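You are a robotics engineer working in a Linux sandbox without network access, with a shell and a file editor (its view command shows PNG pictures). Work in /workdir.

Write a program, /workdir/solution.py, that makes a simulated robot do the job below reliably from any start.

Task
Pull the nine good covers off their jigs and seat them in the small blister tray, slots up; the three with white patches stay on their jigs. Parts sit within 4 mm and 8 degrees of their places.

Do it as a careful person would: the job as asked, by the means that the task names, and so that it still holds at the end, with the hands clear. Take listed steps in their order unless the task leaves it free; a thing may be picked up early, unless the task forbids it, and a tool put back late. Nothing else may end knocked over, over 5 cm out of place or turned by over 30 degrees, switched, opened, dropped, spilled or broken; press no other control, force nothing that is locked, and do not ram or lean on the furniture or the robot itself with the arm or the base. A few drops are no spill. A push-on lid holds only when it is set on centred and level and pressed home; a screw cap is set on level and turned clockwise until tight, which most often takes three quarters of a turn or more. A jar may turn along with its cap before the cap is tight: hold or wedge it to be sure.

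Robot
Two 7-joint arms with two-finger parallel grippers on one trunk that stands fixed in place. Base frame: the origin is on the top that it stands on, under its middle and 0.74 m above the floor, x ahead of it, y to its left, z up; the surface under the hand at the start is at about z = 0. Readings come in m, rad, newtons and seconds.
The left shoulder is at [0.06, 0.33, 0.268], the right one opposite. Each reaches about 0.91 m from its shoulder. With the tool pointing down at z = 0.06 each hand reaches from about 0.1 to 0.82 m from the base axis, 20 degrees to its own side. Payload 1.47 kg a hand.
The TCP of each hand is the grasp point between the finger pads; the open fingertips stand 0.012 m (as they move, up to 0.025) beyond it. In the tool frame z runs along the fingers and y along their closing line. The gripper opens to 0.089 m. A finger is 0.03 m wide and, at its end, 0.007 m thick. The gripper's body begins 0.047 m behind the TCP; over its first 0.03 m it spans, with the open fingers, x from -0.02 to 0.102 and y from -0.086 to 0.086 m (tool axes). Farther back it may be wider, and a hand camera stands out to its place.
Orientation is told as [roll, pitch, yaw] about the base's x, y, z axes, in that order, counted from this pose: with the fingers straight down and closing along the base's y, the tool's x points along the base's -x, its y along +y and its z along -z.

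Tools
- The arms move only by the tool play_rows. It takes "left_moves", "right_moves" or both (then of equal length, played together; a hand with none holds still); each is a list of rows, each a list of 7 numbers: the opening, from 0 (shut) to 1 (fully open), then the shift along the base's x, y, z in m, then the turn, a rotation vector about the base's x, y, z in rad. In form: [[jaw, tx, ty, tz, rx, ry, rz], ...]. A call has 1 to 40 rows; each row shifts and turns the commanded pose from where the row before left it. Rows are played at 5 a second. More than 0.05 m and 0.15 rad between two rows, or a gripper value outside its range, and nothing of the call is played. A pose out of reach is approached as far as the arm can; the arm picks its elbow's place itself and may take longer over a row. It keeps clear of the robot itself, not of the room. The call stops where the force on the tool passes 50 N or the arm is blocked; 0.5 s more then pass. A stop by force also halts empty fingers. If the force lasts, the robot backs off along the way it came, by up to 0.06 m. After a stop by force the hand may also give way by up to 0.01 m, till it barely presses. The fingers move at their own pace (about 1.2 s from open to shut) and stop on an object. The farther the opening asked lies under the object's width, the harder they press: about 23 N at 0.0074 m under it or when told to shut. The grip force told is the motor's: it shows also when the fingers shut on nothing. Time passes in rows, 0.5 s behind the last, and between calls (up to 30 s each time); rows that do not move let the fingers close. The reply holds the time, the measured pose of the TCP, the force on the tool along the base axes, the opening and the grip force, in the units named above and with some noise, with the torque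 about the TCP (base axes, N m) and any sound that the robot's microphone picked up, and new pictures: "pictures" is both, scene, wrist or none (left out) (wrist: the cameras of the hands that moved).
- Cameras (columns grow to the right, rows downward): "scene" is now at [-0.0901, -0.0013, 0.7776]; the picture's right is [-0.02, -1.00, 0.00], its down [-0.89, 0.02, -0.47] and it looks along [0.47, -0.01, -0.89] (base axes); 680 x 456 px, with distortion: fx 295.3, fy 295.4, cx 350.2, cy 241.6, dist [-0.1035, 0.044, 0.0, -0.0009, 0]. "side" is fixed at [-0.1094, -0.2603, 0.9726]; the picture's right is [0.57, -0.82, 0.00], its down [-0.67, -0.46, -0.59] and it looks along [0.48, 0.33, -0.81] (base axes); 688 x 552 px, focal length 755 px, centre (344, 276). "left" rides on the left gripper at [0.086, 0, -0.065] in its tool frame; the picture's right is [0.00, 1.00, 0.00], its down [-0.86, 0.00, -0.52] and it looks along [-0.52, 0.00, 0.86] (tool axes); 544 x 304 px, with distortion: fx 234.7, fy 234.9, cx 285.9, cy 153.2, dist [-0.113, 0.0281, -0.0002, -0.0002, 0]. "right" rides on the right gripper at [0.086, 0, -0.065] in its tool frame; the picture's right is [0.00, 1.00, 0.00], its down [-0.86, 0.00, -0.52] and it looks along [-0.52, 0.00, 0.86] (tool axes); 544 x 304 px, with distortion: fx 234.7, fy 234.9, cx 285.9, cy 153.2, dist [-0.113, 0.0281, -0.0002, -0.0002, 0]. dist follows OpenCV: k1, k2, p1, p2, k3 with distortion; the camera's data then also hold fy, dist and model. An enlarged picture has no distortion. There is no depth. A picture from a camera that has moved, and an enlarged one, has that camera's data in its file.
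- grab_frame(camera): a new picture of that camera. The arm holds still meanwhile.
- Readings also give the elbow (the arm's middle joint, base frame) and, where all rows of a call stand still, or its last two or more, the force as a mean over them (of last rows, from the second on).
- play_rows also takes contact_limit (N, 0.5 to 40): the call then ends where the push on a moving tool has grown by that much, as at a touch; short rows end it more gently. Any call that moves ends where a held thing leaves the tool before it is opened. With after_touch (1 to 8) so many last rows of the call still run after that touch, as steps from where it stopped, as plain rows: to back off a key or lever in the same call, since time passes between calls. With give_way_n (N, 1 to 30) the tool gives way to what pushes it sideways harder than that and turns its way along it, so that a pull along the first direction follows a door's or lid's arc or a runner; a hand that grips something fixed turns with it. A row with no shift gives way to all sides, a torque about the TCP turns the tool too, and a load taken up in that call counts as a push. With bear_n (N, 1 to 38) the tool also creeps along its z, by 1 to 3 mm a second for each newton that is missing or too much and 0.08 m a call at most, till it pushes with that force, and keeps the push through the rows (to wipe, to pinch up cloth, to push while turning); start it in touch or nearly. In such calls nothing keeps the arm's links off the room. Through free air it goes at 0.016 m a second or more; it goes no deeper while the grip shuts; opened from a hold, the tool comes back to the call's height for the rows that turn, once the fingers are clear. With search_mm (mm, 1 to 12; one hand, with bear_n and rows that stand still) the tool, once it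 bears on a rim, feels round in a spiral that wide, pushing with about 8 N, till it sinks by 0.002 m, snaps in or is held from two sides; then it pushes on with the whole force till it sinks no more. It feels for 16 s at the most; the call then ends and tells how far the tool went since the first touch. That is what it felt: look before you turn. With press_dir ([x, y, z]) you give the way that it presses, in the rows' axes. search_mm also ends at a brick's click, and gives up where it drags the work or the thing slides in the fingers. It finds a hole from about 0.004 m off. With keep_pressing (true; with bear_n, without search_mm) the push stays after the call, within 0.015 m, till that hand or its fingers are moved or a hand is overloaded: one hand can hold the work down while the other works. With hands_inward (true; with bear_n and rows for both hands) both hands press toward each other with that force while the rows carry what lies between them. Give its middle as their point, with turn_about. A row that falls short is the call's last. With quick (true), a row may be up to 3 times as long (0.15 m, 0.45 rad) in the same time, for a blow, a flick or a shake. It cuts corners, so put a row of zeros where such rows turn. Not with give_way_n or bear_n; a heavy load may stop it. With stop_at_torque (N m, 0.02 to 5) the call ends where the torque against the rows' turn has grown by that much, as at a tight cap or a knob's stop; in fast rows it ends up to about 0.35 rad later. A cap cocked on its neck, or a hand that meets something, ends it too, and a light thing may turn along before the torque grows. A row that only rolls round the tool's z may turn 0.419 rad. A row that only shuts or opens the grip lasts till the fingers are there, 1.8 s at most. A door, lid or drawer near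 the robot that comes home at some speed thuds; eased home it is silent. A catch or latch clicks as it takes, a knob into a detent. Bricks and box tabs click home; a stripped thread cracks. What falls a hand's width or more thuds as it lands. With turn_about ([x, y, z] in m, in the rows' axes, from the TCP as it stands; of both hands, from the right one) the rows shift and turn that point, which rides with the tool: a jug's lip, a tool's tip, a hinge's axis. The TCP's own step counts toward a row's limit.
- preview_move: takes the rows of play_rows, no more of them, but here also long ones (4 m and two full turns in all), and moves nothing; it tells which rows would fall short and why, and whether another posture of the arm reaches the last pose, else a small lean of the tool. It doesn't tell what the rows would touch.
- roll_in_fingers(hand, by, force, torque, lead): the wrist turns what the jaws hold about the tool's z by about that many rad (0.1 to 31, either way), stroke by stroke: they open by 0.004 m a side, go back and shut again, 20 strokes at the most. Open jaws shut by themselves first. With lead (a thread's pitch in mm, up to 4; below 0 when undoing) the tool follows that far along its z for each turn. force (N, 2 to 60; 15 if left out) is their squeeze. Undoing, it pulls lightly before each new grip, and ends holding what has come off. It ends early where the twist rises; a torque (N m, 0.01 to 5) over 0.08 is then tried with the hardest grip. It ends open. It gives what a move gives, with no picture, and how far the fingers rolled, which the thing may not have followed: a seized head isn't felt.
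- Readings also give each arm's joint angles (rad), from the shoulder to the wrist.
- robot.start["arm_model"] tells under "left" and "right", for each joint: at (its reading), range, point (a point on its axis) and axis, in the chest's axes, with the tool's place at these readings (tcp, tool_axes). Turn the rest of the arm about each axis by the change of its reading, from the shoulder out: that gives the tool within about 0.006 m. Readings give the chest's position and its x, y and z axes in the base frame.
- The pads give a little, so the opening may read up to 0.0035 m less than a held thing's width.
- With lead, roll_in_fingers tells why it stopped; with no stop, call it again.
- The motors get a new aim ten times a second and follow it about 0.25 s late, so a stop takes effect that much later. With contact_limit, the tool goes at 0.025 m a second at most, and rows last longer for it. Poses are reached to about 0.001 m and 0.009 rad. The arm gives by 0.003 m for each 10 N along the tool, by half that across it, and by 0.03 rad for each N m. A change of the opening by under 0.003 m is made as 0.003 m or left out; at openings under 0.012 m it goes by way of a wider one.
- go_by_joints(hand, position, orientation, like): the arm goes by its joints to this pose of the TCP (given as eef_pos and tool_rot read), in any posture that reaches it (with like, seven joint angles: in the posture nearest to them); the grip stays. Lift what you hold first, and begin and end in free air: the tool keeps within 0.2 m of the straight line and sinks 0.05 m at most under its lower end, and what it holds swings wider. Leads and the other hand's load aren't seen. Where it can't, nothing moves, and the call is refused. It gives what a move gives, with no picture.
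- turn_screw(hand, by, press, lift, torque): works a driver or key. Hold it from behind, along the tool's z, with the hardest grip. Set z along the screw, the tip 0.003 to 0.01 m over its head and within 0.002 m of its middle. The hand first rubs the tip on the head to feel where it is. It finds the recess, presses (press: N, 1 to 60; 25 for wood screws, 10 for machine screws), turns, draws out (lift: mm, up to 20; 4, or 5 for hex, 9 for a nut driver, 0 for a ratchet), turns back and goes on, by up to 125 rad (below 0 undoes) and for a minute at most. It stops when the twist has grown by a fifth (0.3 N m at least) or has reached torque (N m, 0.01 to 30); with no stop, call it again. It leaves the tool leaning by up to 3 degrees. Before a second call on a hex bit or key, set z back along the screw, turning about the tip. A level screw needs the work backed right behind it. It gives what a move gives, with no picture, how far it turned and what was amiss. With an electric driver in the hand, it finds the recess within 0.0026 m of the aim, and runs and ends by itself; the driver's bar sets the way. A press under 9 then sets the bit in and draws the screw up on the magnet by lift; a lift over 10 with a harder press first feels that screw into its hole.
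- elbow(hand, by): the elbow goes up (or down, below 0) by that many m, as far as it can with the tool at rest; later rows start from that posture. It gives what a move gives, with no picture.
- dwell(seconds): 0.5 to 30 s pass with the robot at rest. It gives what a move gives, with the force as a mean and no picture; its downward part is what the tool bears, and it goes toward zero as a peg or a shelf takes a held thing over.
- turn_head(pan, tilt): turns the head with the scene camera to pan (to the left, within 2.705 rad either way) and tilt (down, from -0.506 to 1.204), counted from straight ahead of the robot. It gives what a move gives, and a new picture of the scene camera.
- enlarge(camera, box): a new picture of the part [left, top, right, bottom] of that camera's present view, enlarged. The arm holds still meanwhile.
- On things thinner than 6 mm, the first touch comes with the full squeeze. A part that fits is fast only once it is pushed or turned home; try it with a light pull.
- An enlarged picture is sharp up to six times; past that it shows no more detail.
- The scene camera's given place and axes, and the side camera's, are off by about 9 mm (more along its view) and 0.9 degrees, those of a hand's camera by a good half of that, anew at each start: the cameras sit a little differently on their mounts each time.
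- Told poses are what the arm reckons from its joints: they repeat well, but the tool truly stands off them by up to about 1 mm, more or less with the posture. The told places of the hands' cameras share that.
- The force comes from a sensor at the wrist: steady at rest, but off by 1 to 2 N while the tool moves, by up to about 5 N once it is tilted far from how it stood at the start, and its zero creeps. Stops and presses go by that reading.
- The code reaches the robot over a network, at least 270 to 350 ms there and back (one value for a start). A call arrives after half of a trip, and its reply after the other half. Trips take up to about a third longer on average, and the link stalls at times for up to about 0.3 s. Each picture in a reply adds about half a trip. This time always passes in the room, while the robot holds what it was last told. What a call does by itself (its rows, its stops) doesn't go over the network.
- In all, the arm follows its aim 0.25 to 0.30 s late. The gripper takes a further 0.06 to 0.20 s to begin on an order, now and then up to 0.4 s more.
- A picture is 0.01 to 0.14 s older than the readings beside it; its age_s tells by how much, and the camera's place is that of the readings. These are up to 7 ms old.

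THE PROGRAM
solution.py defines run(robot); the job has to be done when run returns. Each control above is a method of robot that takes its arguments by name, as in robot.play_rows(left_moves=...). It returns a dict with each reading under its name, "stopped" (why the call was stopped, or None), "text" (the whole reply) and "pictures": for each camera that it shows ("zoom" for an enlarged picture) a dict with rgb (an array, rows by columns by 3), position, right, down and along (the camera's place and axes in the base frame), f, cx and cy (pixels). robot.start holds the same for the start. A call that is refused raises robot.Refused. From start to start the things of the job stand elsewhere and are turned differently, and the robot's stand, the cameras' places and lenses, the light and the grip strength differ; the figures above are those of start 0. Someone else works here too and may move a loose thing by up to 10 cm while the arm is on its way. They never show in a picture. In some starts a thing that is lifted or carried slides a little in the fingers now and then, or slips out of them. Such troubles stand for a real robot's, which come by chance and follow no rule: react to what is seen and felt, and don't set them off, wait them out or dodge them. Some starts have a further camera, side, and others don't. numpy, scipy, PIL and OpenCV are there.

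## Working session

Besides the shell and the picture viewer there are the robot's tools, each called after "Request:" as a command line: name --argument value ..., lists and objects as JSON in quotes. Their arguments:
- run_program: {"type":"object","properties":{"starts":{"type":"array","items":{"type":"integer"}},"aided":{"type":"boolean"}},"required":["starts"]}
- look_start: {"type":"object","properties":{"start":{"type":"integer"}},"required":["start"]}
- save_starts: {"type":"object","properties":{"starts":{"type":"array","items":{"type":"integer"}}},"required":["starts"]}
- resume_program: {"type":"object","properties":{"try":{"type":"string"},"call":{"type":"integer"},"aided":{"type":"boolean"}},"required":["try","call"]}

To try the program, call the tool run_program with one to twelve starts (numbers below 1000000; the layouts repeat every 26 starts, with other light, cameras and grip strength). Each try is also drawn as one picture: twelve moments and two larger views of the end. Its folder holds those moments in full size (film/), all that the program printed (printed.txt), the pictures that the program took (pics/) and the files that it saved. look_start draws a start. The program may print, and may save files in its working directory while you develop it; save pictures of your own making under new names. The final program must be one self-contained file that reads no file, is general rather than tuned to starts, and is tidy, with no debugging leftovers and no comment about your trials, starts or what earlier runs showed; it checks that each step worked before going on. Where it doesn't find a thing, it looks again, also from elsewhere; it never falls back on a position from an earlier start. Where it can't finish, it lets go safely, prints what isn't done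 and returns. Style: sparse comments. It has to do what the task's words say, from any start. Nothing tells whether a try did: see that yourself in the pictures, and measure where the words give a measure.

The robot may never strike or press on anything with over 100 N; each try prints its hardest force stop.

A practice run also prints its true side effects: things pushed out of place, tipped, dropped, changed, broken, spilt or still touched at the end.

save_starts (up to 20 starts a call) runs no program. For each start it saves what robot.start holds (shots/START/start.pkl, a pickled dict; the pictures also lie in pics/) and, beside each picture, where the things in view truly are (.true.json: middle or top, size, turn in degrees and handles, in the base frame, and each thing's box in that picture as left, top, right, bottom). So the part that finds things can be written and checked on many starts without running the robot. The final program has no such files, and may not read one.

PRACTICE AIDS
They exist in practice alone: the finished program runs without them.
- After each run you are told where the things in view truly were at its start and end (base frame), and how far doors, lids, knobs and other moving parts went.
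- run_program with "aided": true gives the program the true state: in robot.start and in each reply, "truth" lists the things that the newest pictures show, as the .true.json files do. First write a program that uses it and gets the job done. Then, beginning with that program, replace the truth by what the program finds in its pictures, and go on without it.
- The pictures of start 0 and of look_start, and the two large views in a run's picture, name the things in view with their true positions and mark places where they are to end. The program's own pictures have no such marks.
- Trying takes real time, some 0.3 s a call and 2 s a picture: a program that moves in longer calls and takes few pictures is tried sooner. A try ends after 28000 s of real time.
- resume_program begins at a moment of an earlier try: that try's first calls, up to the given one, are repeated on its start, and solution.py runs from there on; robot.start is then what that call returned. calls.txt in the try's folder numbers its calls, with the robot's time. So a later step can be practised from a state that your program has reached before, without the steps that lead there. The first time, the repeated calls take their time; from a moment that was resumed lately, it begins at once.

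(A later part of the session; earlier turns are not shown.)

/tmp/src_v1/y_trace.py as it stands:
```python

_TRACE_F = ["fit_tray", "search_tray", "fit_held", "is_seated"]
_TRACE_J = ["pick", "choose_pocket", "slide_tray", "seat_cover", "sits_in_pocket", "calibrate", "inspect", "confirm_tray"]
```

```bash
cd /workdir && cat src/d_job.py
```

```text
# ---------------------------------------------------------------- room to work in

TRAVEL, PARKED = 0.205, 0.36
NEAREST, FARTHEST = 0.222, 0.675
ABOVE_BACK = 0.005
PICK_OPENING, POCKET_OPENING = 0.045, 0.033
HAND_PLAN = np.array([[0.0, 0.036, 0.054], [0.0, 0.015, 0.068], [-0.025, 0.085, 0.018]])
COVER_OUTLINE = outline((-LENGTH / 2, -WIDTH / 2), (LENGTH / 2, WIDTH / 2))
TRAY_OUTLINE = outline(-TRAY_HALF, TRAY_HALF, 0.02)


def pocket_pose(tray, k):
    return np.r_[placed(POCKETS[k], tray), tray[2]]


def back_near(view, pose, z, radius):
    backs = [back for back in find_backs(view, z) if apart(back["pose"], pose) < radius]
    return min(backs, key=lambda back: apart(back["pose"], pose), default=None)


def shows_cover(view, pose, z):
    orange, white = back_colours(view, pose, z)
    return orange > 0.5 and orange + white > 0.85


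def is_seated(view, tray, k):
    back = back_near(view, pocket_pose(tray, k), SEAT_TOP, 0.004)
    return back is not None and abs(back["gap"] - SLOT_GAP) < 0.001 and abs(half_turn(back["pose"][2] - tray[2])) < 0.12


class Room:
    """The fixed things: mat, jigs and their plate, the arms' feet and the mast."""

    def __init__(self, view, shoulders):
        xs = np.arange(-0.6, 1.0, 0.01)
        grid = np.stack(np.meshgrid(xs, xs - 0.2, indexing="ij"), -1)
        mat = view.sample(mat_and_tray(view)[0].astype(np.float32), at_height(grid, 0.0), 0.0) > 0.5
        mat = cv2.morphologyEx(mat.astype(np.uint8), cv2.MORPH_OPEN, np.ones((4, 4), np.uint8)) > 0
        self.mat = cv2.convexHull(np.r_[grid[mat], shoulders].astype(np.float32))
        self.shoulders = np.array(shoulders)
        self.jigs = np.zeros((0, 3))

    def set_jigs(self, poses):
        self.jigs = np.array(poses)
        self.heads = np.concatenate([placed(COVER_OUTLINE, pose) for pose in poses])
        centres = self.jigs[:, :2] - self.jigs[:, :2].mean(0)
        along = np.linalg.svd(centres)[2][0]
        self.plate = np.r_[self.jigs[:, :2].mean(0), np.arctan2(along[1], along[0])]
        self.plate_half = np.abs(turned(centres, -self.plate[2])).max(0) + (0.04, 0.03)

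    def inside_mat(self, xy):
        return cv2.pointPolygonTest(self.mat, (float(xy[0]), float(xy[1])), True)

    def off_plate(self, points):
        return (np.abs(turned(points - self.plate[:2], -self.plate[2])) - self.plate_half).max(-1)

    def off_robot(self, points):
        feet = np.linalg.norm(np.asarray(points)[..., None, :] - self.shoulders, axis=-1).min(-1)
        return np.minimum(feet - 0.07, np.linalg.norm(points, axis=-1) - 0.06)

    def off_jigs(self, xy, yaw):
        """The gap between the jigs and a hand that goes straight down here."""
        heads = turned(self.heads - xy, -yaw)[:, None]
        return np.maximum(np.abs(heads[..., 0] - HAND_PLAN[:, 0]) - HAND_PLAN[:, 1],
                          np.abs(heads[..., 1]) - HAND_PLAN[:, 2]).min()

    def suits(self, arm, pose, top=SEAT_TOP, margin=0.0):
        """Whether the arm has room for a cover that stands at this pose."""
        own, other = apart(pose, arm.shoulder), apart(pose, arm.shoulder * (1, -1))
        on_jig = top > 0.1
        reach = min(own - (0.11 if on_jig else NEAREST), FARTHEST - own, other - 0.17, np.hypot(*pose[:2]) - 0.115,
                    *(apart(pose, spot) - 0.02 for spot in arm.unreached))
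        return reach > margin and (on_jig or any(self.off_jigs(pose[:2], yaw) > 0.006 + margin for yaw in arm.yaws(pose)))

    def tray_gap(self, tray):
        points = placed(TRAY_OUTLINE, tray)
        return min(self.off_plate(points).min(), self.off_robot(points).min(), 0.012)

    def can_slide(self, arm, tray, goal, handle):
        return all(self.tray_gap(pose) > min(self.tray_gap(tray), 0.008) - 0.002 and self.suits(arm, pocket_pose(pose, handle))
                   for pose in np.linspace(goal, tray, 4, endpoint=False))


# ---------------------------------------------------------------- the job

class Job:
    def __init__(self, robot):
        self.robot = robot
        self.arm, self.other = (Arm(robot, name) for name in SIDE)
        self.scene_mount = np.zeros(6)
        self.room = Room(View(robot.start["pictures"]["scene"]), [self.arm.shoulder, self.other.shoulder])
        self.tray, self.top = None, JIG_TOP
        self.waiting, self.loose, self.filled = [], [], set()
        self.held, self.misses, self.slid = np.zeros(6), 0, np.zeros(3)

    # -------- looking around

    def scene(self):
        return View(self.robot.grab_frame(camera="scene")["pictures"]["scene"], self.scene_mount)

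    def scene_backs(self, view):
        """Enlarges the orange parts of the scene picture; gives the enlargements that show covers."""
        mask = cv2.morphologyEx(is_orange(view.smooth(0.8)).astype(np.uint8), cv2.MORPH_OPEN, np.ones((4, 4), np.uint8))
        blobs = cv2.connectedComponentsWithStats(mask)[3][1:]
        blobs = blobs[np.linalg.norm(view.on_plane(blobs, JIG_TOP), axis=1) < 0.65]
        size, limit = np.array([170, 114]), np.array(view.rgb.shape[1::-1])
        zooms = []
        while len(blobs) and len(zooms) < 5:
            corners = np.array(list(itertools.product(blobs[:, 0] - 22, blobs[:, 1] - 22)))
            inside = (np.abs(blobs - corners[:, None] - size / 2) <= size / 2 - 21).all(-1)
            taken = inside[inside.sum(1).argmax()]
            middle = (blobs[taken].min(0) + blobs[taken].max(0)) / 2
            corner = np.clip(middle - size / 2, 0, limit - size).astype(int)
            reply = self.robot.enlarge(camera="scene", box=[int(x) for x in (*corner, *(corner + size))])
            zooms.append(View(reply["pictures"]["zoom"]))
            zooms[-1].backs = find_backs(zooms[-1], JIG_TOP, 0.003)
            blobs = blobs[~taken]
        return [zoom for zoom in zooms if zoom.backs]

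    def survey(self):
        """Finds the jigs roughly with the head's camera, and then exactly with the better placed hand's."""
        view = View(self.robot.start["pictures"]["scene"])
        for pan in (0.0, 0.6, -0.6, 0.0, None):
            zooms = self.scene_backs(view)
            rough = group_sightings(zooms, JIG_TOP, [])[0]
            if len(rough) >= 4:
                break
            if pan is None:
                raise Unfinished("the covers were not found")
            if pan == 0:
                self.park(self.arm)
                self.park(self.other)
            view = View(self.robot.turn_head(pan=pan, tilt=1.05)["pictures"]["scene"])
        self.room.set_jigs(rough)
        self.accept_tray(*search_tray(view))

        def strain(arm):
            own = np.linalg.norm(self.room.jigs[:, :2] - arm.shoulder, axis=1)
            other = np.linalg.norm(self.room.jigs[:, :2] - arm.shoulder * (1, -1), axis=1)
            return own.max() + np.sum(other < 0.2)

        self.other, self.arm = sorted((self.arm, self.other), key=strain)
        self.change_arm()
        self.calibrate_scene(zooms)

    def calibrate_scene(self, zooms):
        seen = np.array([back["pose"][:2] for zoom in zooms for back in zoom.backs])
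        jigs = cKDTree(self.room.jigs[:, :2])
        shifts = [jig - seen[0] for jig in jigs.data if apart(jig, seen[0]) < 0.055] + [np.zeros(2)]
        shift = min(shifts, key=lambda s: np.median(jigs.query(seen + s)[0]))
        _, sightings = group_sightings(zooms, self.top, self.room.jigs - np.r_[shift, 0])
        sightings = [s for s in sightings if s[1] < len(self.room.jigs)]
        if len(sightings) >= 4:
            self.scene_mount = adjust(zooms, self.room.jigs, sightings, self.top)[0]
            if self.tray is not None:
                self.tray[:2] += shift

    def calibrate(self):
        """Looks at the jigs from several sides, to place both the hand's camera and the covers."""
        arm, room, first = self.arm, self.room, self.other.mount is None
        reach = room.plate_half[0] - 0.04
        stops = [(-0.5, -1.3, 0.4), (0.5, -1.3, 0.4), (0.5, 0.0, 0.45), (-0.5, 0.0, 0.0), (0.0, 1.3, 0.0)]
        spare = [(along, turn, pitch) for turn, pitch in ((-1.0, 0.2), (0.0, 0.3), (0.8, 0.2))
                 for along in (0.9, 0.0, -0.9, 1.3, -1.3)]
        views, yaws, found = [], [], []
        for index, (along, turn, pitch) in enumerate(stops + spare):
            target = np.r_[placed((along * reach, 0), room.plate), JIG_TOP]
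            yaw = arm.easy_yaw + arm.side * turn
            yaw += arm.side * max(0, -2.7 - arm.twist(target, yaw))
            if self.travel(looking_at(target, yaw, pitch, 0.24), look=True):
                views.append(arm.view())
                views[-1].backs = find_backs(views[-1], JIG_TOP)
                yaws += [yaw] * (len(views[-1].backs) > 1)
            if index < len(stops) - 1 or len(yaws) < 4 or np.ptp(yaws) < 1.2:
                continue
            poses, sightings = group_sightings(views, JIG_TOP, [] if first else room.jigs)
            mount, top, poses, errors = adjust(views, poses, sightings)
            sound = [s for s, error in zip(sightings, errors) if error < 1.2]
            whites = [[white for _, k, _, white in sound if k == i] for i in range(len(poses))]
            found = [i for i in range(len(poses)) if len(whites[i]) > 1]
            if len(sound) > 0.8 * len(sightings) and (len(found) >= COVERS or not first):
                break
        if not found:
            raise Unfinished(f"the {arm.name} hand's camera did not see the covers")
        arm.mount = mount
        if first:
            found = sorted(found, key=lambda i: -len(whites[i]))[:COVERS]
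            room.set_jigs(poses[found])
            self.top = top
            good = sorted(found, key=lambda i: np.median(whites[i]))[:GOOD]
            self.waiting = [dict(pose=poses[i], top=top, tries=0) for i in good if np.median(whites[i]) < 0.25]

    def locate_tray(self):
        """Measures the tray from above, and searches for it where it is not at its last place."""
        arm = self.arm
        for attempt in range(6):
            if self.tray is None or attempt % 2 == 0 < attempt:
                self.travel(self.hub(0.3, 0.06 * (attempt - 2)))
                self.accept_tray(*search_tray(self.scene()))
            if self.tray is None:
                continue
            poses = [hand_pose(self.tray[:2] - back * heading(yaw), TRAVEL, yaw, pitch)
                     for back, pitch in ((0.0, 0.35), (0.04, 0.2), (0.07, 0.0), (-0.03, 0.5)) for yaw in arm.yaws(self.tray)]
            if not any(self.travel(pose, look=True) for pose in poses):
                continue
            view = arm.view()
            tray, (ends, sides) = fit_tray(view, self.tray)
            if ends < 0.06 or sides < 0.15:
                self.accept_tray(*search_tray(view))
                tray, (ends, sides) = fit_tray(view, self.tray)
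            if ends >= 0.06 and sides >= 0.15:
                near, self.tray = apart(tray, self.tray) < 0.03 and apart(tray, arm.pose) < 0.09, tray
                if near:
                    return view
        raise Trouble("the tray was not found")

    def accept_tray(self, score, tray):
        if score > 0.3:
            if self.tray is not None:
                tray[2] = self.tray[2] + half_turn(tray[2] - self.tray[2])
            self.tray = tray

    # -------- getting about

    def hub(self, z=TRAVEL, along=0.0):
        """A pose over the middle of the plate, well away from the robot and the walls."""
        return hand_pose(placed((along, 0), self.room.plate), z, self.arm.easy_yaw)

    def route(self, goal, *onward):
        """A way to the goal above the jigs from which the onward poses can be reached too."""
        arm = self.arm
        up = [raised(arm.pose, TRAVEL)] if arm.pose[2] < TRAVEL - 0.005 else []
        last = [raised(goal, TRAVEL), goal] if goal[2] < TRAVEL else [goal]
        for via in ([], [self.hub(max(TRAVEL, goal[2]))]):
            if arm.reaches(*up, *via, *last, *onward):
                return up + via + last
        return None

    def travel(self, goal, *onward, look=False):
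        path = self.route(goal, *onward)
        if path is not None:
            self.arm.move(*path, look=look)
        return path is not None

    def ease_posture(self):
        if max(abs(self.arm.joints[2]), abs(self.arm.joints[4])) > 0.6 and self.travel(self.hub(0.3)):
            self.arm.straighten()

    def park(self, arm):
        """Takes a hand out of the way, to a place that is still over the mat."""
        work = np.array([(0.3, 0.0, 0.0), *self.room.jigs] + ([] if self.tray is None else [self.tray]))[:, :2]
        spots = arm.shoulder + 0.3 * heading(arm.side * np.radians(np.arange(-40, 41, 10))).T
        up = hand_pose(arm.pose, max(PARKED, arm.pose[2]), arm.pose[3])
        for xy in sorted(spots, key=lambda xy: -np.linalg.norm(work - xy, axis=1).min()):
            goal = hand_pose(xy, PARKED, arm.bearing(xy) + arm.side * (np.pi + (2.6 if arm.joints[6] > 1 else -2.6)))
            if self.room.inside_mat(xy) > 0.11 and arm.reaches(up, goal):
                arm.move(up, goal, step=0.03)
                return
        arm.move(up)

    def change_arm(self):
        self.park(self.arm)
        self.arm, self.other = self.other, self.arm
        self.ease_posture()
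        if self.arm.mount is None:
            self.calibrate()

    # -------- sharing out the work

    def empty_pockets(self):
        return [k for k in range(len(POCKETS)) if k not in self.filled]

    def share(self, tray, margin=0.0):
        """For each waiting cover, the arm that can take it to a pocket: the working arm as far as possible, or None."""
        empty = self.empty_pockets()
        cost = np.full((len(self.waiting), len(empty)), 100)
        for rank, arm in ((1, self.other), (0, self.arm)):
            if arm.mount is not None:
                covers = [self.room.suits(arm, cover["pose"], cover["top"]) for cover in self.waiting]
                pockets = [self.room.suits(arm, pocket_pose(tray, k), margin=margin) for k in empty]
                cost[np.outer(covers, pockets)] = rank
        arms = [None] * len(self.waiting)
        for i, j in zip(*linear_sum_assignment(cost)):
            arms[i] = {0: self.arm, 1: self.other}.get(cost[i, j])
        return arms

    def next_cover(self):
        arms = self.share(self.tray)
        if None in arms and self.other.mount is None and not self.filled and not self.can_make_room():
            self.change_arm()
            self.locate_tray()
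        elif None in arms and self.slide_tray(self.better_place):
            pass
        elif self.arm in arms:
            covers = [cover for cover, arm in zip(self.waiting, arms) if arm is self.arm]
            self.pull_cover(min(covers, key=lambda cover: (cover["tries"], apart(cover["pose"], self.tray))))
        elif self.other in arms or self.other.mount is None:
            self.change_arm()
            self.locate_tray()
        else:
            raise Unfinished("the remaining covers or pockets are out of reach")

    # -------- taking a cover

    def pick(self, pose, top, opening=PICK_OPENING, above=ABOVE_BACK):
        """Grips the upright cover at this pose; None if the hand cannot get there."""
        arm = self.arm
        self.ease_posture()
        arm.set_opening(opening)
        for yaw in arm.yaws(pose):
            grip = hand_pose(pose, top + above, yaw)
            if (top > 0.1 or self.room.off_jigs(pose[:2], yaw) > 0.004) and self.travel(
                    raised(grip, grip[2] + 0.045), grip, look=True):
                break
        else:
            arm.unreached.append(pose)
            return None
        back = back_near(arm.view(), pose, top, 0.015)
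        if back is not None:
            grip = hand_pose(back["pose"], grip[2], yaw + half_turn(back["pose"][2] - yaw))
        elif not shows_cover(arm.view(), pose, top):
            return False
        arm.move(raised(grip, grip[2] + 0.022))
        arm.settle(raised(grip, grip[2] + 0.022))
        if not (arm.touch_down(grip, 0.005, 4) and arm.close(WIDTH)):
            arm.open(opening)
            arm.move(raised(arm.pose, grip[2] + 0.045), step=0.012, look=True)
            return False
        self.held, self.misses = np.array([0, 0, top - arm.pose[2], 0, 0, 0]), 0
        return True

    def pull_cover(self, cover):
        arm, pose, top = self.arm, cover["pose"], cover["top"]
        gripped = self.pick(pose, top)
        if gripped is None:
            return
        cover["tries"] += 1
        if gripped:
            try:
                arm.move(raised(arm.pose, arm.pose[2] + 0.034), step=0.006)
            except Dropped:
                arm.open(PICK_OPENING)
                arm.move(raised(arm.pose, top + 0.05), step=0.012, look=True)
        if arm.holding or not shows_cover(arm.view(), pose, top):
            self.waiting = [other for other in self.waiting if other is not cover]
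            self.loose += [] if arm.holding else [pose[:2]]
        elif cover["tries"] % 3 == 0:
            arm.unreached.append(pose)

    # -------- seating it

    def measure_held(self, only_if_moved=False):
        view = self.arm.view(own=True)
        slots = held_slots(view, self.held)
        if slots is None or only_if_moved and np.abs(view.project(posed(SLOTS, self.held)) - slots).max() < 1.5:
            return
        pose = fit_held(view, slots, self.held)
        if pose is not None:
            self.held = pose

    def holding_at(self, pose, top, yaw):
        """The hand pose, near this yaw, that has the held cover level at this pose."""
        hand = hand_pose(pose, top, yaw + half_turn(pose[2] - self.held[5] - yaw), -self.held[4])
        hand[:3] -= attitude(hand).apply(self.held[:3])
        return hand

    def choose_pocket(self):
        """Goes over an empty pocket: one that the other arm cannot fill, or first a handle to slide the tray by."""
        arm, poses = self.arm, {k: pocket_pose(self.tray, k) for k in self.empty_pockets()}
        usable = self.handles(poses)
        shared = [k for k in poses if self.other.mount is not None and self.room.suits(self.other, poses[k])]
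        if self.filled or len({*usable, *shared}) == len(poses):
            usable.sort(key=lambda k: (k in shared, k))
        skip = self.misses // 3 % max(len(usable), 1)
        for k in usable[skip:] + usable[:skip]:
            for yaw in arm.yaws(poses[k]):
                seat = self.holding_at(poses[k], SEAT_TOP, yaw)
                if self.room.off_jigs(seat[:2], seat[3]) > 0.005 and self.travel(
                        raised(seat, seat[2] + HEIGHT + 0.018), seat, look=True):
                    return k, seat
            arm.unreached.append(poses[k])
        return None, None

    def confirm_tray(self):
        """Checks, and refines, the tray's pose from close above it."""
        tray, (ends, sides) = fit_tray(self.arm.view(), self.tray, 0.004)
        shift = turned(tray[:2] - self.tray[:2], -tray[2]) * (ends > 0.1, 1)
        if sides < 0.08 or np.abs(shift).max() > 0.003 + 0.001 * self.misses or abs(tray[2] - self.tray[2]) > 0.025:
            return False
        self.tray = np.r_[placed(shift, self.tray), (tray[2] + self.tray[2]) / 2]
        return True

    def sits_in_pocket(self, k):
        """Whether both ends of the held cover are down inside pocket k."""
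        self.measure_held(only_if_moved=True)
        feet = posed(np.array([(-0.031, 0, -HEIGHT), (0.031, 0, -HEIGHT)]), self.held)
        feet = self.arm.rot.apply(feet) + self.arm.pose[:3]
        return (TRAY_FLOOR - 0.003 < feet[:, 2].mean() and feet[:, 2].max() < TRAY_RIM - 0.005
                and apart(feet.mean(0), pocket_pose(self.tray, k)) < 0.004)

    def seat_cover(self):
        arm = self.arm
        self.ease_posture()
        k, seat = self.choose_pocket()
        if k is None:
            return self.set_aside()
        hover = arm.pose[2]
        self.measure_held()
        if not self.confirm_tray():
            self.misses += 1
            return self.locate_tray()
        seat = self.holding_at(pocket_pose(self.tray, k), SEAT_TOP, seat[3])
        seat[:2] += (0, 0.0015, -0.0015)[self.misses % 3] * heading(seat[3])
        entry = raised(seat, seat[2] + TRAY_RIM - TRAY_FLOOR + 0.006)
        arm.move(raised(seat, seat[2] + HEIGHT + 0.006), entry, step=0.012)
        arm.settle(entry)
        arm.touch_down(raised(seat, seat[2] - 0.004), 0.0015, 3, enough=0.008)
        if not self.sits_in_pocket(k):
            self.misses += 1
            arm.move(raised(arm.pose, hover), step=0.012)
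            return self.locate_tray()
        self.let_go(k)

    def let_go(self, k):
        """Leaves the cover in pocket k, and checks from above that it is seated."""
        arm = self.arm
        arm.open(POCKET_OPENING)
        self.filled.add(k)
        self.misses = 0
        arm.move(raised(arm.pose, arm.pose[2] + 0.02), step=0.007)
        arm.move(raised(arm.pose, arm.pose[2] + 0.03), look=True)
        if not (self.confirm_tray() and is_seated(arm.view(), self.tray, k)):
            self.inspect()

    def inspect(self):
        """Looks over the tray; a cover that is not seated where it was left counts as loose."""
        view = self.locate_tray()
        for k in [k for k in self.filled if not is_seated(view, self.tray, k)]:
            pocket = pocket_pose(self.tray, k)
            for height, yaw in itertools.product((0.09, TRAVEL), self.arm.yaws(pocket)):
                clear = height == TRAVEL or self.room.suits(self.arm, pocket) and self.room.off_jigs(pocket[:2], yaw) > 0.005
                if clear and self.travel(hand_pose(pocket, height, yaw), look=True) and is_seated(self.arm.view(), self.tray, k):
                    break
            else:
                self.filled.remove(k)
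                self.loose.append(pocket[:2])

    # -------- sliding the tray

    def better_place(self, handle):
        """The nearest tray pose that lets all the rest be done, and that it can be slid to by this pocket."""
        steps = np.arange(-0.14, 0.141, 0.01)
        moves = np.array(list(itertools.product(steps, steps, np.radians([0, -12, 12, -24, 24]))))
        for goal in self.tray + moves[np.argsort(np.hypot(moves[:, 0], moves[:, 1]) + 0.25 * np.abs(moves[:, 2]))]:
            if self.room.can_slide(self.arm, self.tray, goal, handle) and None not in self.share(goal, 0.008):
                return goal
        return None

    def handles(self, pockets):
        """Those of the pockets that the arm has room for, the middle ones first."""
        usable = [k for k in pockets if self.room.suits(self.arm, pocket_pose(self.tray, k))]
        return sorted(usable, key=lambda k: np.linalg.norm(POCKETS[k]))

    def can_make_room(self):
        return any(self.better_place(k) is not None for k in self.handles(self.empty_pockets())[:1])

    def slide_tray(self, plan):
        """Draws the tray by a seated cover to where `plan` says for that cover's pocket."""
        arm = self.arm
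        for k in self.handles(self.filled)[:3]:
            start, goal = self.tray, plan(k)
            gripped = goal is not None and self.pick(pocket_pose(start, k), SEAT_TOP, POCKET_OPENING, 0.009)
            if not gripped:
                continue
            offset = arm.pose - hand_pose(pocket_pose(start, k), -0.001, start[2])
            path = [hand_pose(pocket_pose(tray, k), 0, tray[2]) + offset for tray in np.linspace(start, goal, 4)]
            if arm.reaches(*path):
                arm.move(*path, step=0.005, touch=8)
            self.tray = start + (goal - start) * apart(arm.pose, path[0]) / max(apart(path[-1], path[0]), 1e-3)
            arm.open(POCKET_OPENING)
            arm.move(raised(arm.pose, arm.pose[2] + 0.02), step=0.007)
            self.inspect()
            self.slid += self.tray - start
            return True
        return False

    def put_tray_back(self):
        """Slides the tray back if it was drawn far from its place; True if it did."""
        if np.hypot(*self.slid[:2]) < 0.03 and abs(self.slid[2]) < 0.25:
            return False

        def home(handle):
            goal = self.tray - self.slid
            return goal if self.room.can_slide(self.arm, self.tray, goal, handle) else None

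        if self.slide_tray(home):
            return True
        if self.other.mount is not None:
            self.change_arm()
            self.locate_tray()
        return self.slide_tray(home)

    # -------- loose covers

    def set_aside(self):
        raise Unfinished("no pocket can be reached")

    def fetch_loose(self):
        print("LOOSE", self.loose.pop().round(3))
        self.travel(self.hub(0.33, -0.1))
        self.robot.enlarge(camera="scene", box=[220, 165, 440, 335])
        self.inspect()

    # -------- all of it

    def step(self):
        """Does the next thing that is due; False when nothing is left."""
        if self.arm.holding:
            self.seat_cover()
        elif self.loose:
            self.fetch_loose()
        elif self.waiting:
            self.next_cover()
        elif not self.put_tray_back():
            self.inspect()
            return bool(self.loose)
        return True

    def work(self):
        self.survey()
        self.locate_tray()
        for _ in range(45):
            try:
                if not self.step():
                    return
            except Dropped as trouble:
                print(trouble)
                self.loose.append(self.arm.pose[:2])
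            except Trouble as trouble:
                print(trouble)

    def finish(self):
        self.travel(self.hub(0.3))


def run(robot):
    job = Job(robot)
    try:
        job.work()
    except (Trouble, Unfinished, robot.Refused) as trouble:
        print("Stopped:", trouble)
    job.finish()
    print(f"{len(job.filled)} of {GOOD} covers are seated")
```

```bash
cd /workdir && cat src/y_trace.py src/z_dev.py; ls tools runs | head -120; cat tools/ev.py
```

```text
_TRACE_F = ["fit_tray", "search_tray", "fit_held", "is_seated", "shows_cover"]
_TRACE_J = ["pick", "choose_pocket", "slide_tray", "seat_cover", "sits_in_pocket", "calibrate", "inspect", "confirm_tray", "change_arm", "better_place"]


import sys as _sys, io as _io, pickle as _pickle, traceback as _tb, functools as _ft
_LOG = []
_T = [0.0]
def _log(*a):
    _LOG.append("%7.1f " % _T[0] + " ".join(str(x) for x in a))
def _fmt(x):
    if callable(x): return "f"
    if isinstance(x, np.ndarray): return np.array2string(x, precision=4, suppress_small=True, max_line_width=300).replace("\n", "")
    if isinstance(x, (float, np.floating)): return "%.4f" % x
    if isinstance(x, (tuple, list)): return "(" + ", ".join(_fmt(y) for y in x[:12]) + ")"
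    if isinstance(x, dict): return "{" + ", ".join(f"{k}={_fmt(v)}" for k, v in x.items()) + "}"
    if isinstance(x, (int, bool, str, type(None), np.integer, np.bool_)): return str(x)
    return type(x).__name__
class _Proxy:
    def __init__(s, r): s._r = r; s.start = r.start; s.Refused = r.Refused; s.n = 0; s.seen = {}
    def __getattr__(s, name):
        f = getattr(s._r, name)
        def g(**kw):
            try: o = f(**kw)
            except s._r.Refused as e:
                _log("  REFUSED", name, e); raise
            s.n += 1
            _T[0] = o.get("t", _T[0])
            h = "left" if "left_moves" in kw else "right"
            if name == "play_rows":
                snd = [l for l in o["text"].split("\n") if "sound" in l.lower() or "heard" in l.lower()]
                _log("  #%d" % s.n, h[0], len(kw[h + "_moves"]), o[h + "_eef_pos"], o[h + "_tool_rot"], "F", o[h + "_force"], "op", o[h + "_opening"], "J", np.round(o[h + "_joint angles"], 2).tolist(), "PIC" if o.get("pictures") else "", ("STOP " + o["stopped"]) if o["stopped"] else "", *snd)
            elif name == "preview_move":
                if "fall short" in o["text"]: _log("  #%d" % s.n, "preview", o["text"][:170])
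            elif name == "go_by_joints":
                h = kw["hand"]; _log("  #%d" % s.n, name, _fmt(kw), "->", o[h + "_eef_pos"], o[h + "_tool_rot"], "J", np.round(o[h + "_joint angles"], 2).tolist(), o["stopped"] or "")
            else: _log("  #%d" % s.n, name, _fmt(kw))
            for t in o.get("truth") or []:
                if o.get("pictures") and ("tray" in t["name"] or ("cover" in t["name"] and t["centre"][2] != 0.124)):
                    key = (t["name"], tuple(t["centre"]), t["yaw"], t["tilt"])
                    if key not in s.seen:
                        s.seen[key] = 1; _log("      TRUE", t["name"], t["centre"], t["yaw"], "tilt", t["tilt"], t["foot_top_z"])
            return o
        return g
def _trace(owner, name):
    f = getattr(owner, name) if isinstance(owner, type) else owner[name]
    @_ft.wraps(f)
    def g(*a, **k):
        args = ", ".join(_fmt(x) for x in a[isinstance(owner, type):])
        try: r = f(*a, **k)
        except Exception as e:
            _log(name, "RAISED", type(e).__name__, e); raise
        _log(name + "(" + args + ") ->", _fmt(r)); return r
    if isinstance(owner, type): setattr(owner, name, g)
    else: owner[name] = g
for _n in _TRACE_F: _trace(globals(), _n)
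for _n in _TRACE_J: _trace(Job, _n)
_run = run
_print = print
_SAID = []
def print(*a):
    _log("SAY", *a); _SAID.append(" ".join(str(x) for x in a)[:90])
def run(robot):
    try: _run(_Proxy(robot))
    except Exception:
        _log(_tb.format_exc()); _SAID.append(_tb.format_exc()[-500:])
    open("log.txt", "w").write("\n".join(_LOG) + "\n")
    _print(" | ".join(_SAID)[-600:])
runs:
003_start0
004_start0
005_start21
005_start25
006_start0
006_start1
006_start13
006_start9
007_start0
008_start0
009_start0
009_start15
009_start21
010_start27
010_start28
010_start32
010_start37
010_start39
010_start45
010_start49
010_start51
010_start55
010_start60
010_start64
010_start69
011_start49
012_start29
012_start32
012_start37
012_start44
012_start45
012_start47
012_start49
012_start51
013_start0
014_start0

tools:
base.py
core0.py
core1.py
ev.py
ev_tray.py
mont.py
summ.py
t_held.py
t_plan.py
t_room.py
t_shape.py
t_slots.py
t_vis.py
x_shape.py
import sys,re,glob
for d in sys.argv[1:]:
    L=open(d+'/log.txt').read().split('\n')
    F=[max(abs(float(x)) for x in re.search(r'F \[([^\]]*)\]',l).group(1).split(',')) for l in L if ' F [' in l]
    n=lambda p:sum(bool(re.search(p,l)) for l in L)
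    print(d.split('/')[-1],'t',L[-2][:7],'maxF',max(F),'miss',n('sits_in_pocket.*False'),'unconf',n('confirm_tray.*False'),'noheld',n('fit_held.*None'),'pickF',n(r'^\S*\s*\S+ pick.*False'),'pickN',n(r' pick.*None'),'notseated',n('is_seated.*False'),'slide',n('slide_tray.*True'),'prevfail',n('preview'),'raised',n('RAISED'),'thud',n('thud'),'|',' / '.join(l[8:70] for l in L if 'SAY' in l and '9 of 9' not in l)[:300])
```

View /workdir/start0/pics/000_scene.png

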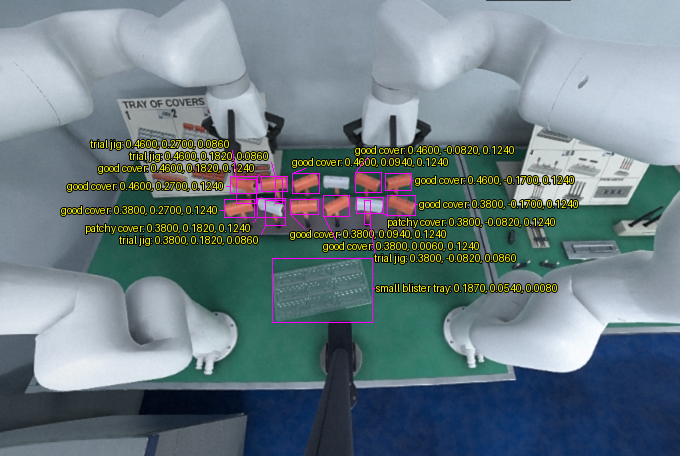

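```bash
cd /workdir && for d in runs/011_start49 runs/013_start0 runs/014_start0 runs/012_start32 runs/012_start37; do echo $d; ls $d | tr '\n' ' '; ls $d/pics | wc -l; done; grep -n "SAY\|RAISED" runs/012_start32/log.txt | head -5; grep -n "SAY\|RAISED" runs/012_start37/log.txt | head -5; cat tools/mont.py; cat tools/base.py; ls /tmp/*.py /tmp/*.png 2>/dev/null | head -60
```

```text
runs/011_start49
calls.txt film film.png log.txt map.pkl pics printed.txt solution.py 8
runs/013_start0
calls.txt film film.png log.txt pics printed.txt solution.py 10
runs/014_start0
calls.txt film film.png hand.pkl log.txt pics printed.txt solution.py 20
runs/012_start32
calls.txt film film.png log.txt pics printed.txt solution.py 124
runs/012_start37
calls.txt film film.png log.txt pics printed.txt solution.py 164
89:  110.5 choose_pocket RAISED Dropped a cover slipped from the fingers
90:  110.5 seat_cover RAISED Dropped a cover slipped from the fingers
91:  110.5 SAY a cover slipped from the fingers
92:  110.5 SAY LOOSE [ 0.211 -0.099]
334:  338.1 SAY 8 of 9 covers are seated
111:  143.8 choose_pocket RAISED Dropped a cover slipped from the fingers
112:  143.8 seat_cover RAISED Dropped a cover slipped from the fingers
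113:  143.8 SAY a cover slipped from the fingers
114:  143.8 SAY LOOSE [ 0.208 -0.016]
413:  468.7 SAY 8 of 9 covers are seated
import sys,cv2,numpy as np
out,cols,sc=sys.argv[1],int(sys.argv[2]),float(sys.argv[3])
ims=[cv2.imread(f) for f in sys.argv[4:]]
ims=[cv2.resize(i,None,fx=sc,fy=sc,interpolation=cv2.INTER_CUBIC if sc>1 else cv2.INTER_AREA) for i in ims]
H=max(i.shape[0] for i in ims);W=max(i.shape[1] for i in ims)
rows=(len(ims)+cols-1)//cols
M=np.zeros((rows*H,cols*W,3),np.uint8)
for k,i in enumerate(ims):
    M[k//cols*H:k//cols*H+i.shape[0],k%cols*W:k%cols*W+i.shape[1]]=i
    cv2.putText(M,sys.argv[4+k].split('/')[-1],(k%cols*W+3,k//cols*H+12),0,0.4,(0,255,255),1)
cv2.imwrite(out,M)
import numpy as np, cv2, pickle
from scipy.spatial.transform import Rotation as Rot
R0=np.diag([-1.,1.,-1.])
class A:
    def __init__(s,robot):
        s.r=robot; s.last=robot.start
        s.p={h:np.array(robot.start[h+'_eef_pos']) for h in('left','right')}
        s.R={h:Rot.from_euler('xyz',robot.start[h+'_tool_rot']) for h in('left','right')}
        s.j={'left':1.,'right':1.}
    def go(s,h,p=None,rpy=None,jaw=None,step=0.04,hold=1,**kw):
        p=s.p[h] if p is None else np.array(p,float)
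        R=s.R[h] if rpy is None else (rpy if isinstance(rpy,Rot) else Rot.from_euler('xyz',rpy))
        if jaw is not None: s.j[h]=jaw
        d=p-s.p[h]; w=(R*s.R[h].inv()).as_rotvec()
        n=int(max(1,np.ceil(np.linalg.norm(d)/step),np.ceil(np.linalg.norm(w)/0.14)))
        rows=[[s.j[h],*(d/n),*(w/n)]]*n+[[s.j[h],0,0,0,0,0,0]]*hold
        rows=[[float(x) for x in r] for r in rows]
        kw.setdefault('pictures','none')
        o=s.r.play_rows(**{h+'_moves':rows},**kw); s.last=o
        s.p[h]=p;s.R[h]=R
        if o['stopped']:
            s.p[h]=np.array(o[h+'_eef_pos']); s.R[h]=Rot.from_euler('xyz',o[h+'_tool_rot'])
        print(h,np.round(p,4),'->',o[h+'_eef_pos'],o[h+'_tool_rot'],'F',o[h+'_force'],'op',o[h+'_opening'],o[h+'_grip_force'],'t',o['t'],o['stopped'])
        return o
/tmp/m.png
/tmp/new_slots.py
/tmp/x_hand.py
/tmp/x_post.py
```

```bash
cd /workdir && cat tools/t_held.py; cat runs/014_start0/log.txt | cut -c1-200 | tail -20; cat runs/014_start0/printed.txt | head -20
```

```text
import sys,pickle,numpy as np,cv2,json,glob,re,time
exec(open('src/a_vision.py').read()); exec(open('src/b_cover.py').read())
from core0 import load
np.set_printoptions(precision=2,suppress=True,linewidth=200)
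def calib(files):
    views=[View(load(f)) for f in files]
    for v in views: v.backs=find_backs(v,JIG_TOP)
    poses,s=group_sightings(views,JIG_TOP,[])
    m,top,poses,e=adjust(views,poses,s); print('mount',m*1000,top,len(s),np.median(e)); return m
NOM_AX=np.array([[0,-1,0],[-np.cos(CAMERA_TILT),0,-np.sin(CAMERA_TILT)],[np.sin(CAMERA_TILT),0,-np.cos(CAMERA_TILT)]]).T
_p,_pose,_q=pickle.load(open('runs/008_start0/data.pkl','rb'))['held'][0]
_R=Rot.from_quat(_q); _v=View(_p); REL_AT=_R.inv().apply(_v.at-_pose[:3]); REL_AX=_R.inv().as_matrix()@_v.axes
print(REL_AT*1000)
def own(f,m):
    p=load(f); p['position']=REL_AT; p['right'],p['down'],p['along']=REL_AX.T
    return View(p,m)
if __name__=='__main__':
  P='runs/007_start0/pics/%03d_left.png'
  m5=calib([P%i for i in (7,9,12,14,17)])
  m7=calib([P%i for i in (7,9,12,14,17,20,23)])
  m9=calib([P%i for i in (7,9,12,14,17,20,23,28,50,75)])
  ims=[]
  for i in (36,40,44,58,62,69,83,86,90,94,97,101):
    for m in (m7,m9):
        v=own(P%i,m); t=time.time()
        keep={}
        _f=fit_cover
        def fit_cover(*a):
            r=_f(*a); keep['r']=r; return r
        p=fit_held(v,np.array([0,0,-.007,0,0,0.])); fit_cover=_f
        p,e=keep['r']
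        print(i,p[:3]*1000,np.degrees(p[3:]),len(e),(np.abs(e)<.8).sum(),e[-4:]/3,'%.2f'%np.median(abs(e)),'%.2fs'%(time.time()-t),end=' | ')
    print()
    im=cv2.resize(v.rgb[120:,220:330,::-1].astype(np.uint8),None,fx=3,fy=3,interpolation=cv2.INTER_CUBIC)
    q=cv2.convexHull(((v.project(posed(SHAPE,p))-(220,120)+.5)*3-.5).astype(np.float32))
    cv2.polylines(im,[(q*16).astype(np.int32)],True,(255,255,0),1,cv2.LINE_AA,4); ims.append(im)
  cv2.imwrite('pics/m_fit.png',np.vstack([np.hstack(ims[:6]),np.hstack(ims[6:])]))
    4.4   #2 l 15 [0.2886, 0.5224, 0.36] [0.0, 0.0, 1.239] F [0.0, 0.3, -0.1] op 0.0888 J [0.47, -0.91, -0.66, 2.16, -0.52, 1.74, -1.98]  
    6.2   #3 turn_head {pan=0.0000, tilt=0.4500}
    6.2       TRUE small blister tray [0.187, 0.054, 0.008] -80.0 tilt 0 [0.0, 0.015]
   10.1   #4 r 14 [0.3305, -0.0501, 0.4498] [0.002, 0.004, -1.571] F [0.0, 0.0, -0.1] op 0.0888 J [0.68, -0.22, 0.1, 1.63, 0.02, 1.73, -0.79]  
   11.5   #5 r 2 [0.33, -0.0503, 0.4499] [0.002, 0.003, -1.567] F [0.0, -0.1, 0.0] op 0.0888 J [0.68, -0.22, 0.1, 1.64, 0.02, 1.73, -0.79]  
   11.5   #6 enlarge {camera=scene, box=(200, 80, 500, 380)}
   15.8   #7 r 14 [0.3298, -0.0505, 0.4502] [-0.005, 0.0, 3.135] F [-0.3, -0.1, 0.3] op 0.0888 J [0.5, -0.23, 0.24, 1.63, 0.06, 1.73, 0.75]  
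   17.1   #8 r 2 [0.3298, -0.0505, 0.45] [-0.005, 0.0, 3.136] F [0.0, -0.3, 0.1] op 0.0888 J [0.5, -0.23, 0.24, 1.63, 0.06, 1.73, 0.75]  
   17.1   #9 enlarge {camera=scene, box=(200, 80, 500, 380)}
   18.9   #10 r 1 [0.3308, -0.0502, 0.4497] [0.003, -0.002, -3.136] F [-0.1, -0.1, 0.0] op 0.072 J [0.5, -0.22, 0.25, 1.62, 0.05, 1.74, 0.74]  
   20.3   #11 r 2 [0.3309, -0.0503, 0.4499] [0.004, 0.0, -3.138] F [-0.1, -0.2, 0.0] op 0.072 J [0.5, -0.22, 0.25, 1.62, 0.05, 1.74, 0.75]  
   20.3   #12 enlarge {camera=scene, box=(200, 80, 500, 380)}
   22.7   #13 r 1 [0.3296, -0.0493, 0.4499] [-0.005, -0.002, 3.136] F [0.1, -0.1, 0.1] op 0.0327 J [0.5, -0.23, 0.25, 1.63, 0.06, 1.73, 0.75]  
   24.0   #14 r 2 [0.3296, -0.0492, 0.4499] [-0.005, -0.002, 3.136] F [0.0, 0.0, 0.1] op 0.0327 J [0.5, -0.23, 0.25, 1.63, 0.06, 1.73, 0.75]  
   24.0   #15 enlarge {camera=scene, box=(200, 80, 500, 380)}
   26.5   #16 turn_head {pan=0.0000, tilt=1.0800}
   30.5   #17 r 14 [0.399, -0.0005, 0.3007] [0.002, -0.003, -1.567] F [-0.1, -0.2, 0.1] op 0.0327 J [0.59, -0.02, 0.18, 1.86, 0.0, 1.31, -0.8]  
   31.9   #18 go_by_joints {hand=right, position=(0.3990, -0.0005, 0.3007), like=(0.7712, -0.3000, 0.0000, 2.1000, 0.0000, 1.3500, -0.8034), orientation=(0.0020, -0.0030, -1.5670)} -> [0.399, -0.0006,
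```

```bash
cd /workdir && sed -n 85,125p runs/012_start32/log.txt | cut -c1-220; ls runs/012_start32/pics | grep png | tr '\n' ' '; echo; ls runs/012_start37/pics | grep png | tr '\n' ' '; cat tools/core0.py | head -30
```

```text
  105.9   #63 r 6 [0.3303, 0.0701, 0.1806] [0.009, 0.003, -1.328] F [0.2, 0.1, 0.1] op 0.0245 J [0.9, 0.09, 0.08, 2.08, -0.01, 0.96, -0.83]   heard: pop
  108.8   #65 r 14 [0.2106, -0.099, 0.2039] [-0.005, 0.004, -1.798] F [0.4, 0.0, 0.5] op 0.0 J [0.91, -0.68, 0.07, 2.7, 0.06, 1.12, -0.4] PIC STOP stopped in row 8 (right hand): the held thing left the tool; the commande
  108.8       TRUE good cover [0.289, -0.021, 0.015] -90.0 tilt 136 [-0.004, 0.035]
  110.5   #66 r 3 [0.2106, -0.0989, 0.2038] [-0.007, 0.002, -1.796] F [0.3, 0.2, 0.1] op 0.0 J [0.91, -0.68, 0.07, 2.7, 0.06, 1.12, -0.4]  
  110.5 choose_pocket RAISED Dropped a cover slipped from the fingers
  110.5 seat_cover RAISED Dropped a cover slipped from the fingers
  110.5 SAY a cover slipped from the fingers
  110.5 SAY LOOSE [ 0.211 -0.099]
  112.9   #68 r 6 [0.3705, -0.0505, 0.3295] [0.0, 0.001, -1.576] F [0.2, 0.1, 0.1] op 0.0 J [0.85, -0.21, -0.1, 1.97, -0.02, 1.38, -0.82]  
  112.9   #69 enlarge {camera=scene, box=(220, 165, 440, 335)}
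  116.2   #71 r 8 [0.1721, -0.0401, 0.2054] [0.002, 0.349, -1.885] F [-0.2, -0.4, 0.5] op 0.0 J [1.0, -0.86, 0.2, 2.89, 0.27, 0.76, -0.26] PIC 
  116.2 fit_tray(View, [ 0.1733 -0.0401  1.2535]) -> ([ 0.1735 -0.0399  1.2535], [0.119 0.486])
  116.2 is_seated(View, [ 0.1735 -0.0399  1.2535], 4) -> True
  116.2 inspect() -> None
  119.6   #73 r 10 [0.332, -0.1936, 0.1914] [-0.004, 0.002, -1.028] F [0.0, 0.0, 0.2] op 0.0449 J [0.88, -0.58, -0.39, 2.64, -0.24, 1.06, -1.44] PIC 
  120.7   #74 r 1 [0.3299, -0.1939, 0.1687] [0.002, -0.004, -1.028] F [0.2, -0.1, 0.7] op 0.0449 J [0.88, -0.56, -0.4, 2.69, -0.25, 0.98, -1.44]  
  122.6   #75 r 5 [0.3309, -0.1934, 0.1455] [0.005, 0.0, -1.028] F [0.2, 0.0, 0.3] op 0.0449 J [0.88, -0.51, -0.42, 2.73, -0.26, 0.89, -1.44]  
  124.4   #76 r 2 [0.3301, -0.1936, 0.1453] [0.002, 0.0, -1.028] F [-2.0, -1.4, 0.3] op 0.0248 J [0.88, -0.51, -0.42, 2.73, -0.26, 0.9, -1.44]  
  124.4 pick([ 0.3302 -0.1939 -1.0301], 0.1413) -> True
  126.4   #77 r 6 [0.3311, -0.1941, 0.1802] [0.005, 0.0, -1.028] F [0.2, 0.2, -0.1] op 0.0248 J [0.9, -0.58, -0.41, 2.67, -0.26, 1.02, -1.43]   heard: pop
  130.4   #79 r 14 [0.1874, -0.1297, 0.088] [-0.005, 0.002, -1.889] F [0.1, -0.1, 0.3] op 0.0248 J [0.88, -0.62, 0.16, 3.02, 0.15, 0.74, -0.36] PIC 
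  130.4       TRUE good cover [0.187, -0.13, 0.066] -108.0 tilt 1 [0.05, 0.082]
  130.4 choose_pocket() -> (0, [ 0.1878 -0.1299  0.039  -1.8881 -0.    ])
  130.4 fit_tray(View, [ 0.1735 -0.0399  1.2535], 0.0040) -> ([ 0.1735 -0.0416  1.2503], [0.042 0.182])
  130.4 confirm_tray() -> True
  132.2   #80 r 4 [0.1881, -0.1304, 0.0557] [0.003, 0.002, -1.887] F [-0.1, 0.0, 0.1] op 0.0248 J [0.87, -0.47, 0.18, 3.05, 0.15, 0.56, -0.35]  
  135.4   #81 r 14 [0.189, -0.1293, 0.0414] [0.003, 0.002, -1.887] F [0.1, 0.0, 0.7] op 0.0248 J [0.87, -0.39, 0.18, 3.06, 0.15, 0.47, -0.35]  STOP stopped in row 12 (right hand): the force on the tool changed by as much
  135.4   #82 grab_frame {camera=right}
  135.4       TRUE good cover [0.189, -0.13, 0.02] -108.0 tilt 0 [0.004, 0.035]
  135.4 sits_in_pocket(0) -> True
  137.5   #83 r 2 [0.1888, -0.1303, 0.041] [-0.005, 0.002, -1.887] F [0.2, -0.1, 0.3] op 0.0326 J [0.87, -0.39, 0.17, 3.06, 0.16, 0.47, -0.36]  
  138.9   #84 r 3 [0.1883, -0.1304, 0.0616] [0.003, 0.003, -1.887] F [0.2, -0.1, 0.0] op 0.0326 J [0.87, -0.5, 0.18, 3.05, 0.15, 0.59, -0.35]  
  140.1   #85 r 2 [0.1881, -0.13, 0.0913] [0.004, 0.004, -1.888] F [0.2, -0.1, 0.1] op 0.0326 J [0.87, -0.63, 0.17, 3.02, 0.14, 0.75, -0.35] PIC 
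  140.1       TRUE good cover [0.188, -0.131, 0.02] -108.0 tilt 0 [0.004, 0.035]
  140.1 fit_tray(View, [ 0.174  -0.04    1.2519], 0.0040) -> ([ 0.1733 -0.0414  1.2535], [0.056 0.27 ])
  140.1 confirm_tray() -> True
  140.1 is_seated(View, [ 0.1738 -0.04    1.2527], 0) -> True
  140.1 seat_cover() -> None
  144.2   #87 r 14 [0.4109, -0.0184, 0.191] [0.0, -0.005, -1.431] F [0.1, 0.1, 0.3] op 0.0449 J [0.78, 0.04, -0.05, 2.1, -0.0, 1.0, -0.98] PIC 
  145.4   #88 r 1 [0.4112, -0.0173, 0.1688] [-0.005, 0.0, -1.431] F [0.0, 0.1, 0.6] op 0.0449 J [0.78, 0.07, -0.05, 2.13, 0.01, 0.94, -0.99]  
  147.3   #89 r 5 [0.4103, -0.0176, 0.1461] [0.002, -0.004, -1.431] F [0.0, 0.1, 0.3] op 0.0449 J [0.78, 0.1, -0.04, 2.17, 0.0, 0.87, -0.98]  
000_left.png 000_right.png 000_scene.png 000_side.png 001_zoom.png 002_zoom.png 003_zoom.png 004_zoom.png 014_right.png 017_right.png 019_right.png 022_right.png 024_right.png 027_right.png 030_right.png 037_right.png 044_right.png 047_right.png 050_right.png 054_right.png 057_right.png 060_right.png 071_right.png 074_right.png 081_right.png 086_zoom.png 088_right.png 091_right.png 098_right.png 102_right.png 106_right.png 108_right.png 115_right.png 119_right.png 123_right.png 125_right.png 132_right.png 136_right.png 139_right.png 141_right.png 148_right.png 153_right.png 156_right.png 158_right.png 165_right.png 169_right.png 172_right.png 174_right.png 181_right.png 185_right.png 188_right.png 190_right.png 200_right.png 204_right.png 207_right.png 212_right.png 223_right.png 226_right.png 228_right.png 230_right.png 232_right.png 234_right.png 
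000_left.png 000_right.png 000_scene.png 000_side.png 001_zoom.png 002_zoom.png 003_zoom.png 004_zoom.png 013_right.png 015_right.png 018_right.png 020_right.png 023_right.png 026_right.png 028_right.png 037_right.png 042_right.png 045_right.png 048_right.png 050_right.png 062_right.png 064_right.png 072_right.png 077_right.png 080_right.png 083_right.png 085_right.png 088_right.png 095_right.png 102_right.png 107_zoom.png 109_right.png 111_right.png 114_right.png 117_right.png 119_right.png 126_right.png 130_right.png 133_right.png 136_right.png 138_right.png 140_right.png 146_right.png 153_right.png 157_right.png 160_right.png 162_right.png 164_right.png 167_right.png 173_right.png 177_right.png 180_right.png 182_right.png 185_right.png 187_right.png 193_right.png 199_right.png 203_right.png 206_right.png 208_right.png 210_right.png 213_right.png 219_right.png 225_right.png 229_right.png 232_right.png 234_right.png 236_right.png 238_right.png 241_right.png 243_right.png 249_right.png 255_right.png 258_right.png 262_right.png 264_right.png 273_right.png 276_right.png 278_right.png 280_right.png 282_right.png 284_right.png import numpy as np, cv2, json, pickle
from scipy.spatial.transform import Rotation as Rot
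class V:
    def __init__(s,p):
        s.rgb=p['rgb']; s.pos=np.array(p['position'],float)
        s.R=Rot.from_matrix(np.array([p['right'],p['down'],p['along']]).T).as_matrix()
        s.K=np.array([[p['f'],0,p['cx']],[0,p.get('fy',p['f']),p['cy']],[0,0,1.]]); s.d=np.array(p.get('dist',[0]*5),float)
    def proj(s,P):
        Q=(np.asarray(P,float).reshape(-1,3)-s.pos)@s.R
        x,y=Q[:,0]/Q[:,2],Q[:,1]/Q[:,2]; r=x*x+y*y; k1,k2,p1,p2,k3=s.d
        g=1+r*(k1+r*(k2+r*k3))
        return np.c_[s.K[0,0]*(x*g+2*p1*x*y+p2*(r+2*x*x))+s.K[0,2],s.K[1,1]*(y*g+p1*(r+2*y*y)+2*p2*x*y)+s.K[1,2]]
    def plane(s,uv,z):
        n=cv2.undistortPointsIter(np.asarray(uv,float).reshape(-1,1,2),s.K,s.d,None,None,(3,30,1e-9)).reshape(-1,2)
        D=np.c_[n,np.ones(len(n))]@s.R.T
        return s.pos+D*((z-s.pos[2])/D[:,2])[:,None]
    def top(s,x0,x1,y0,y1,z,res):
        X,Y=np.meshgrid(np.arange(x1,x0,-res),np.arange(y1,y0,-res),indexing='ij')
        P=np.c_[X.ravel(),Y.ravel(),np.full(X.size,z)]
        uv=s.proj(P); Q=(P-s.pos)@s.R; uv[(Q[:,2]<0.01)|(np.hypot(Q[:,0],Q[:,1])>1.9*Q[:,2])]=-9
        uv=uv.astype(np.float32).reshape(*X.shape,2)
        return cv2.remap(s.rgb,uv[...,0],uv[...,1],cv2.INTER_LINEAR)
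def load(f):
    p=json.load(open(f.replace('.png','.json'))); p['rgb']=cv2.imread(f)[...,::-1].copy(); return p
```

```bash
cd /workdir && python3 tools/mont.py /tmp/m.png 2 1.3 runs/012_start32/pics/081_right.png runs/012_start32/pics/086_zoom.png runs/012_start32/pics/088_right.png runs/012_start37/pics/107_zoom.png runs/012_start37/pics/102_right.png runs/012_start37/pics/109_right.png
```

```text
(no output)
```

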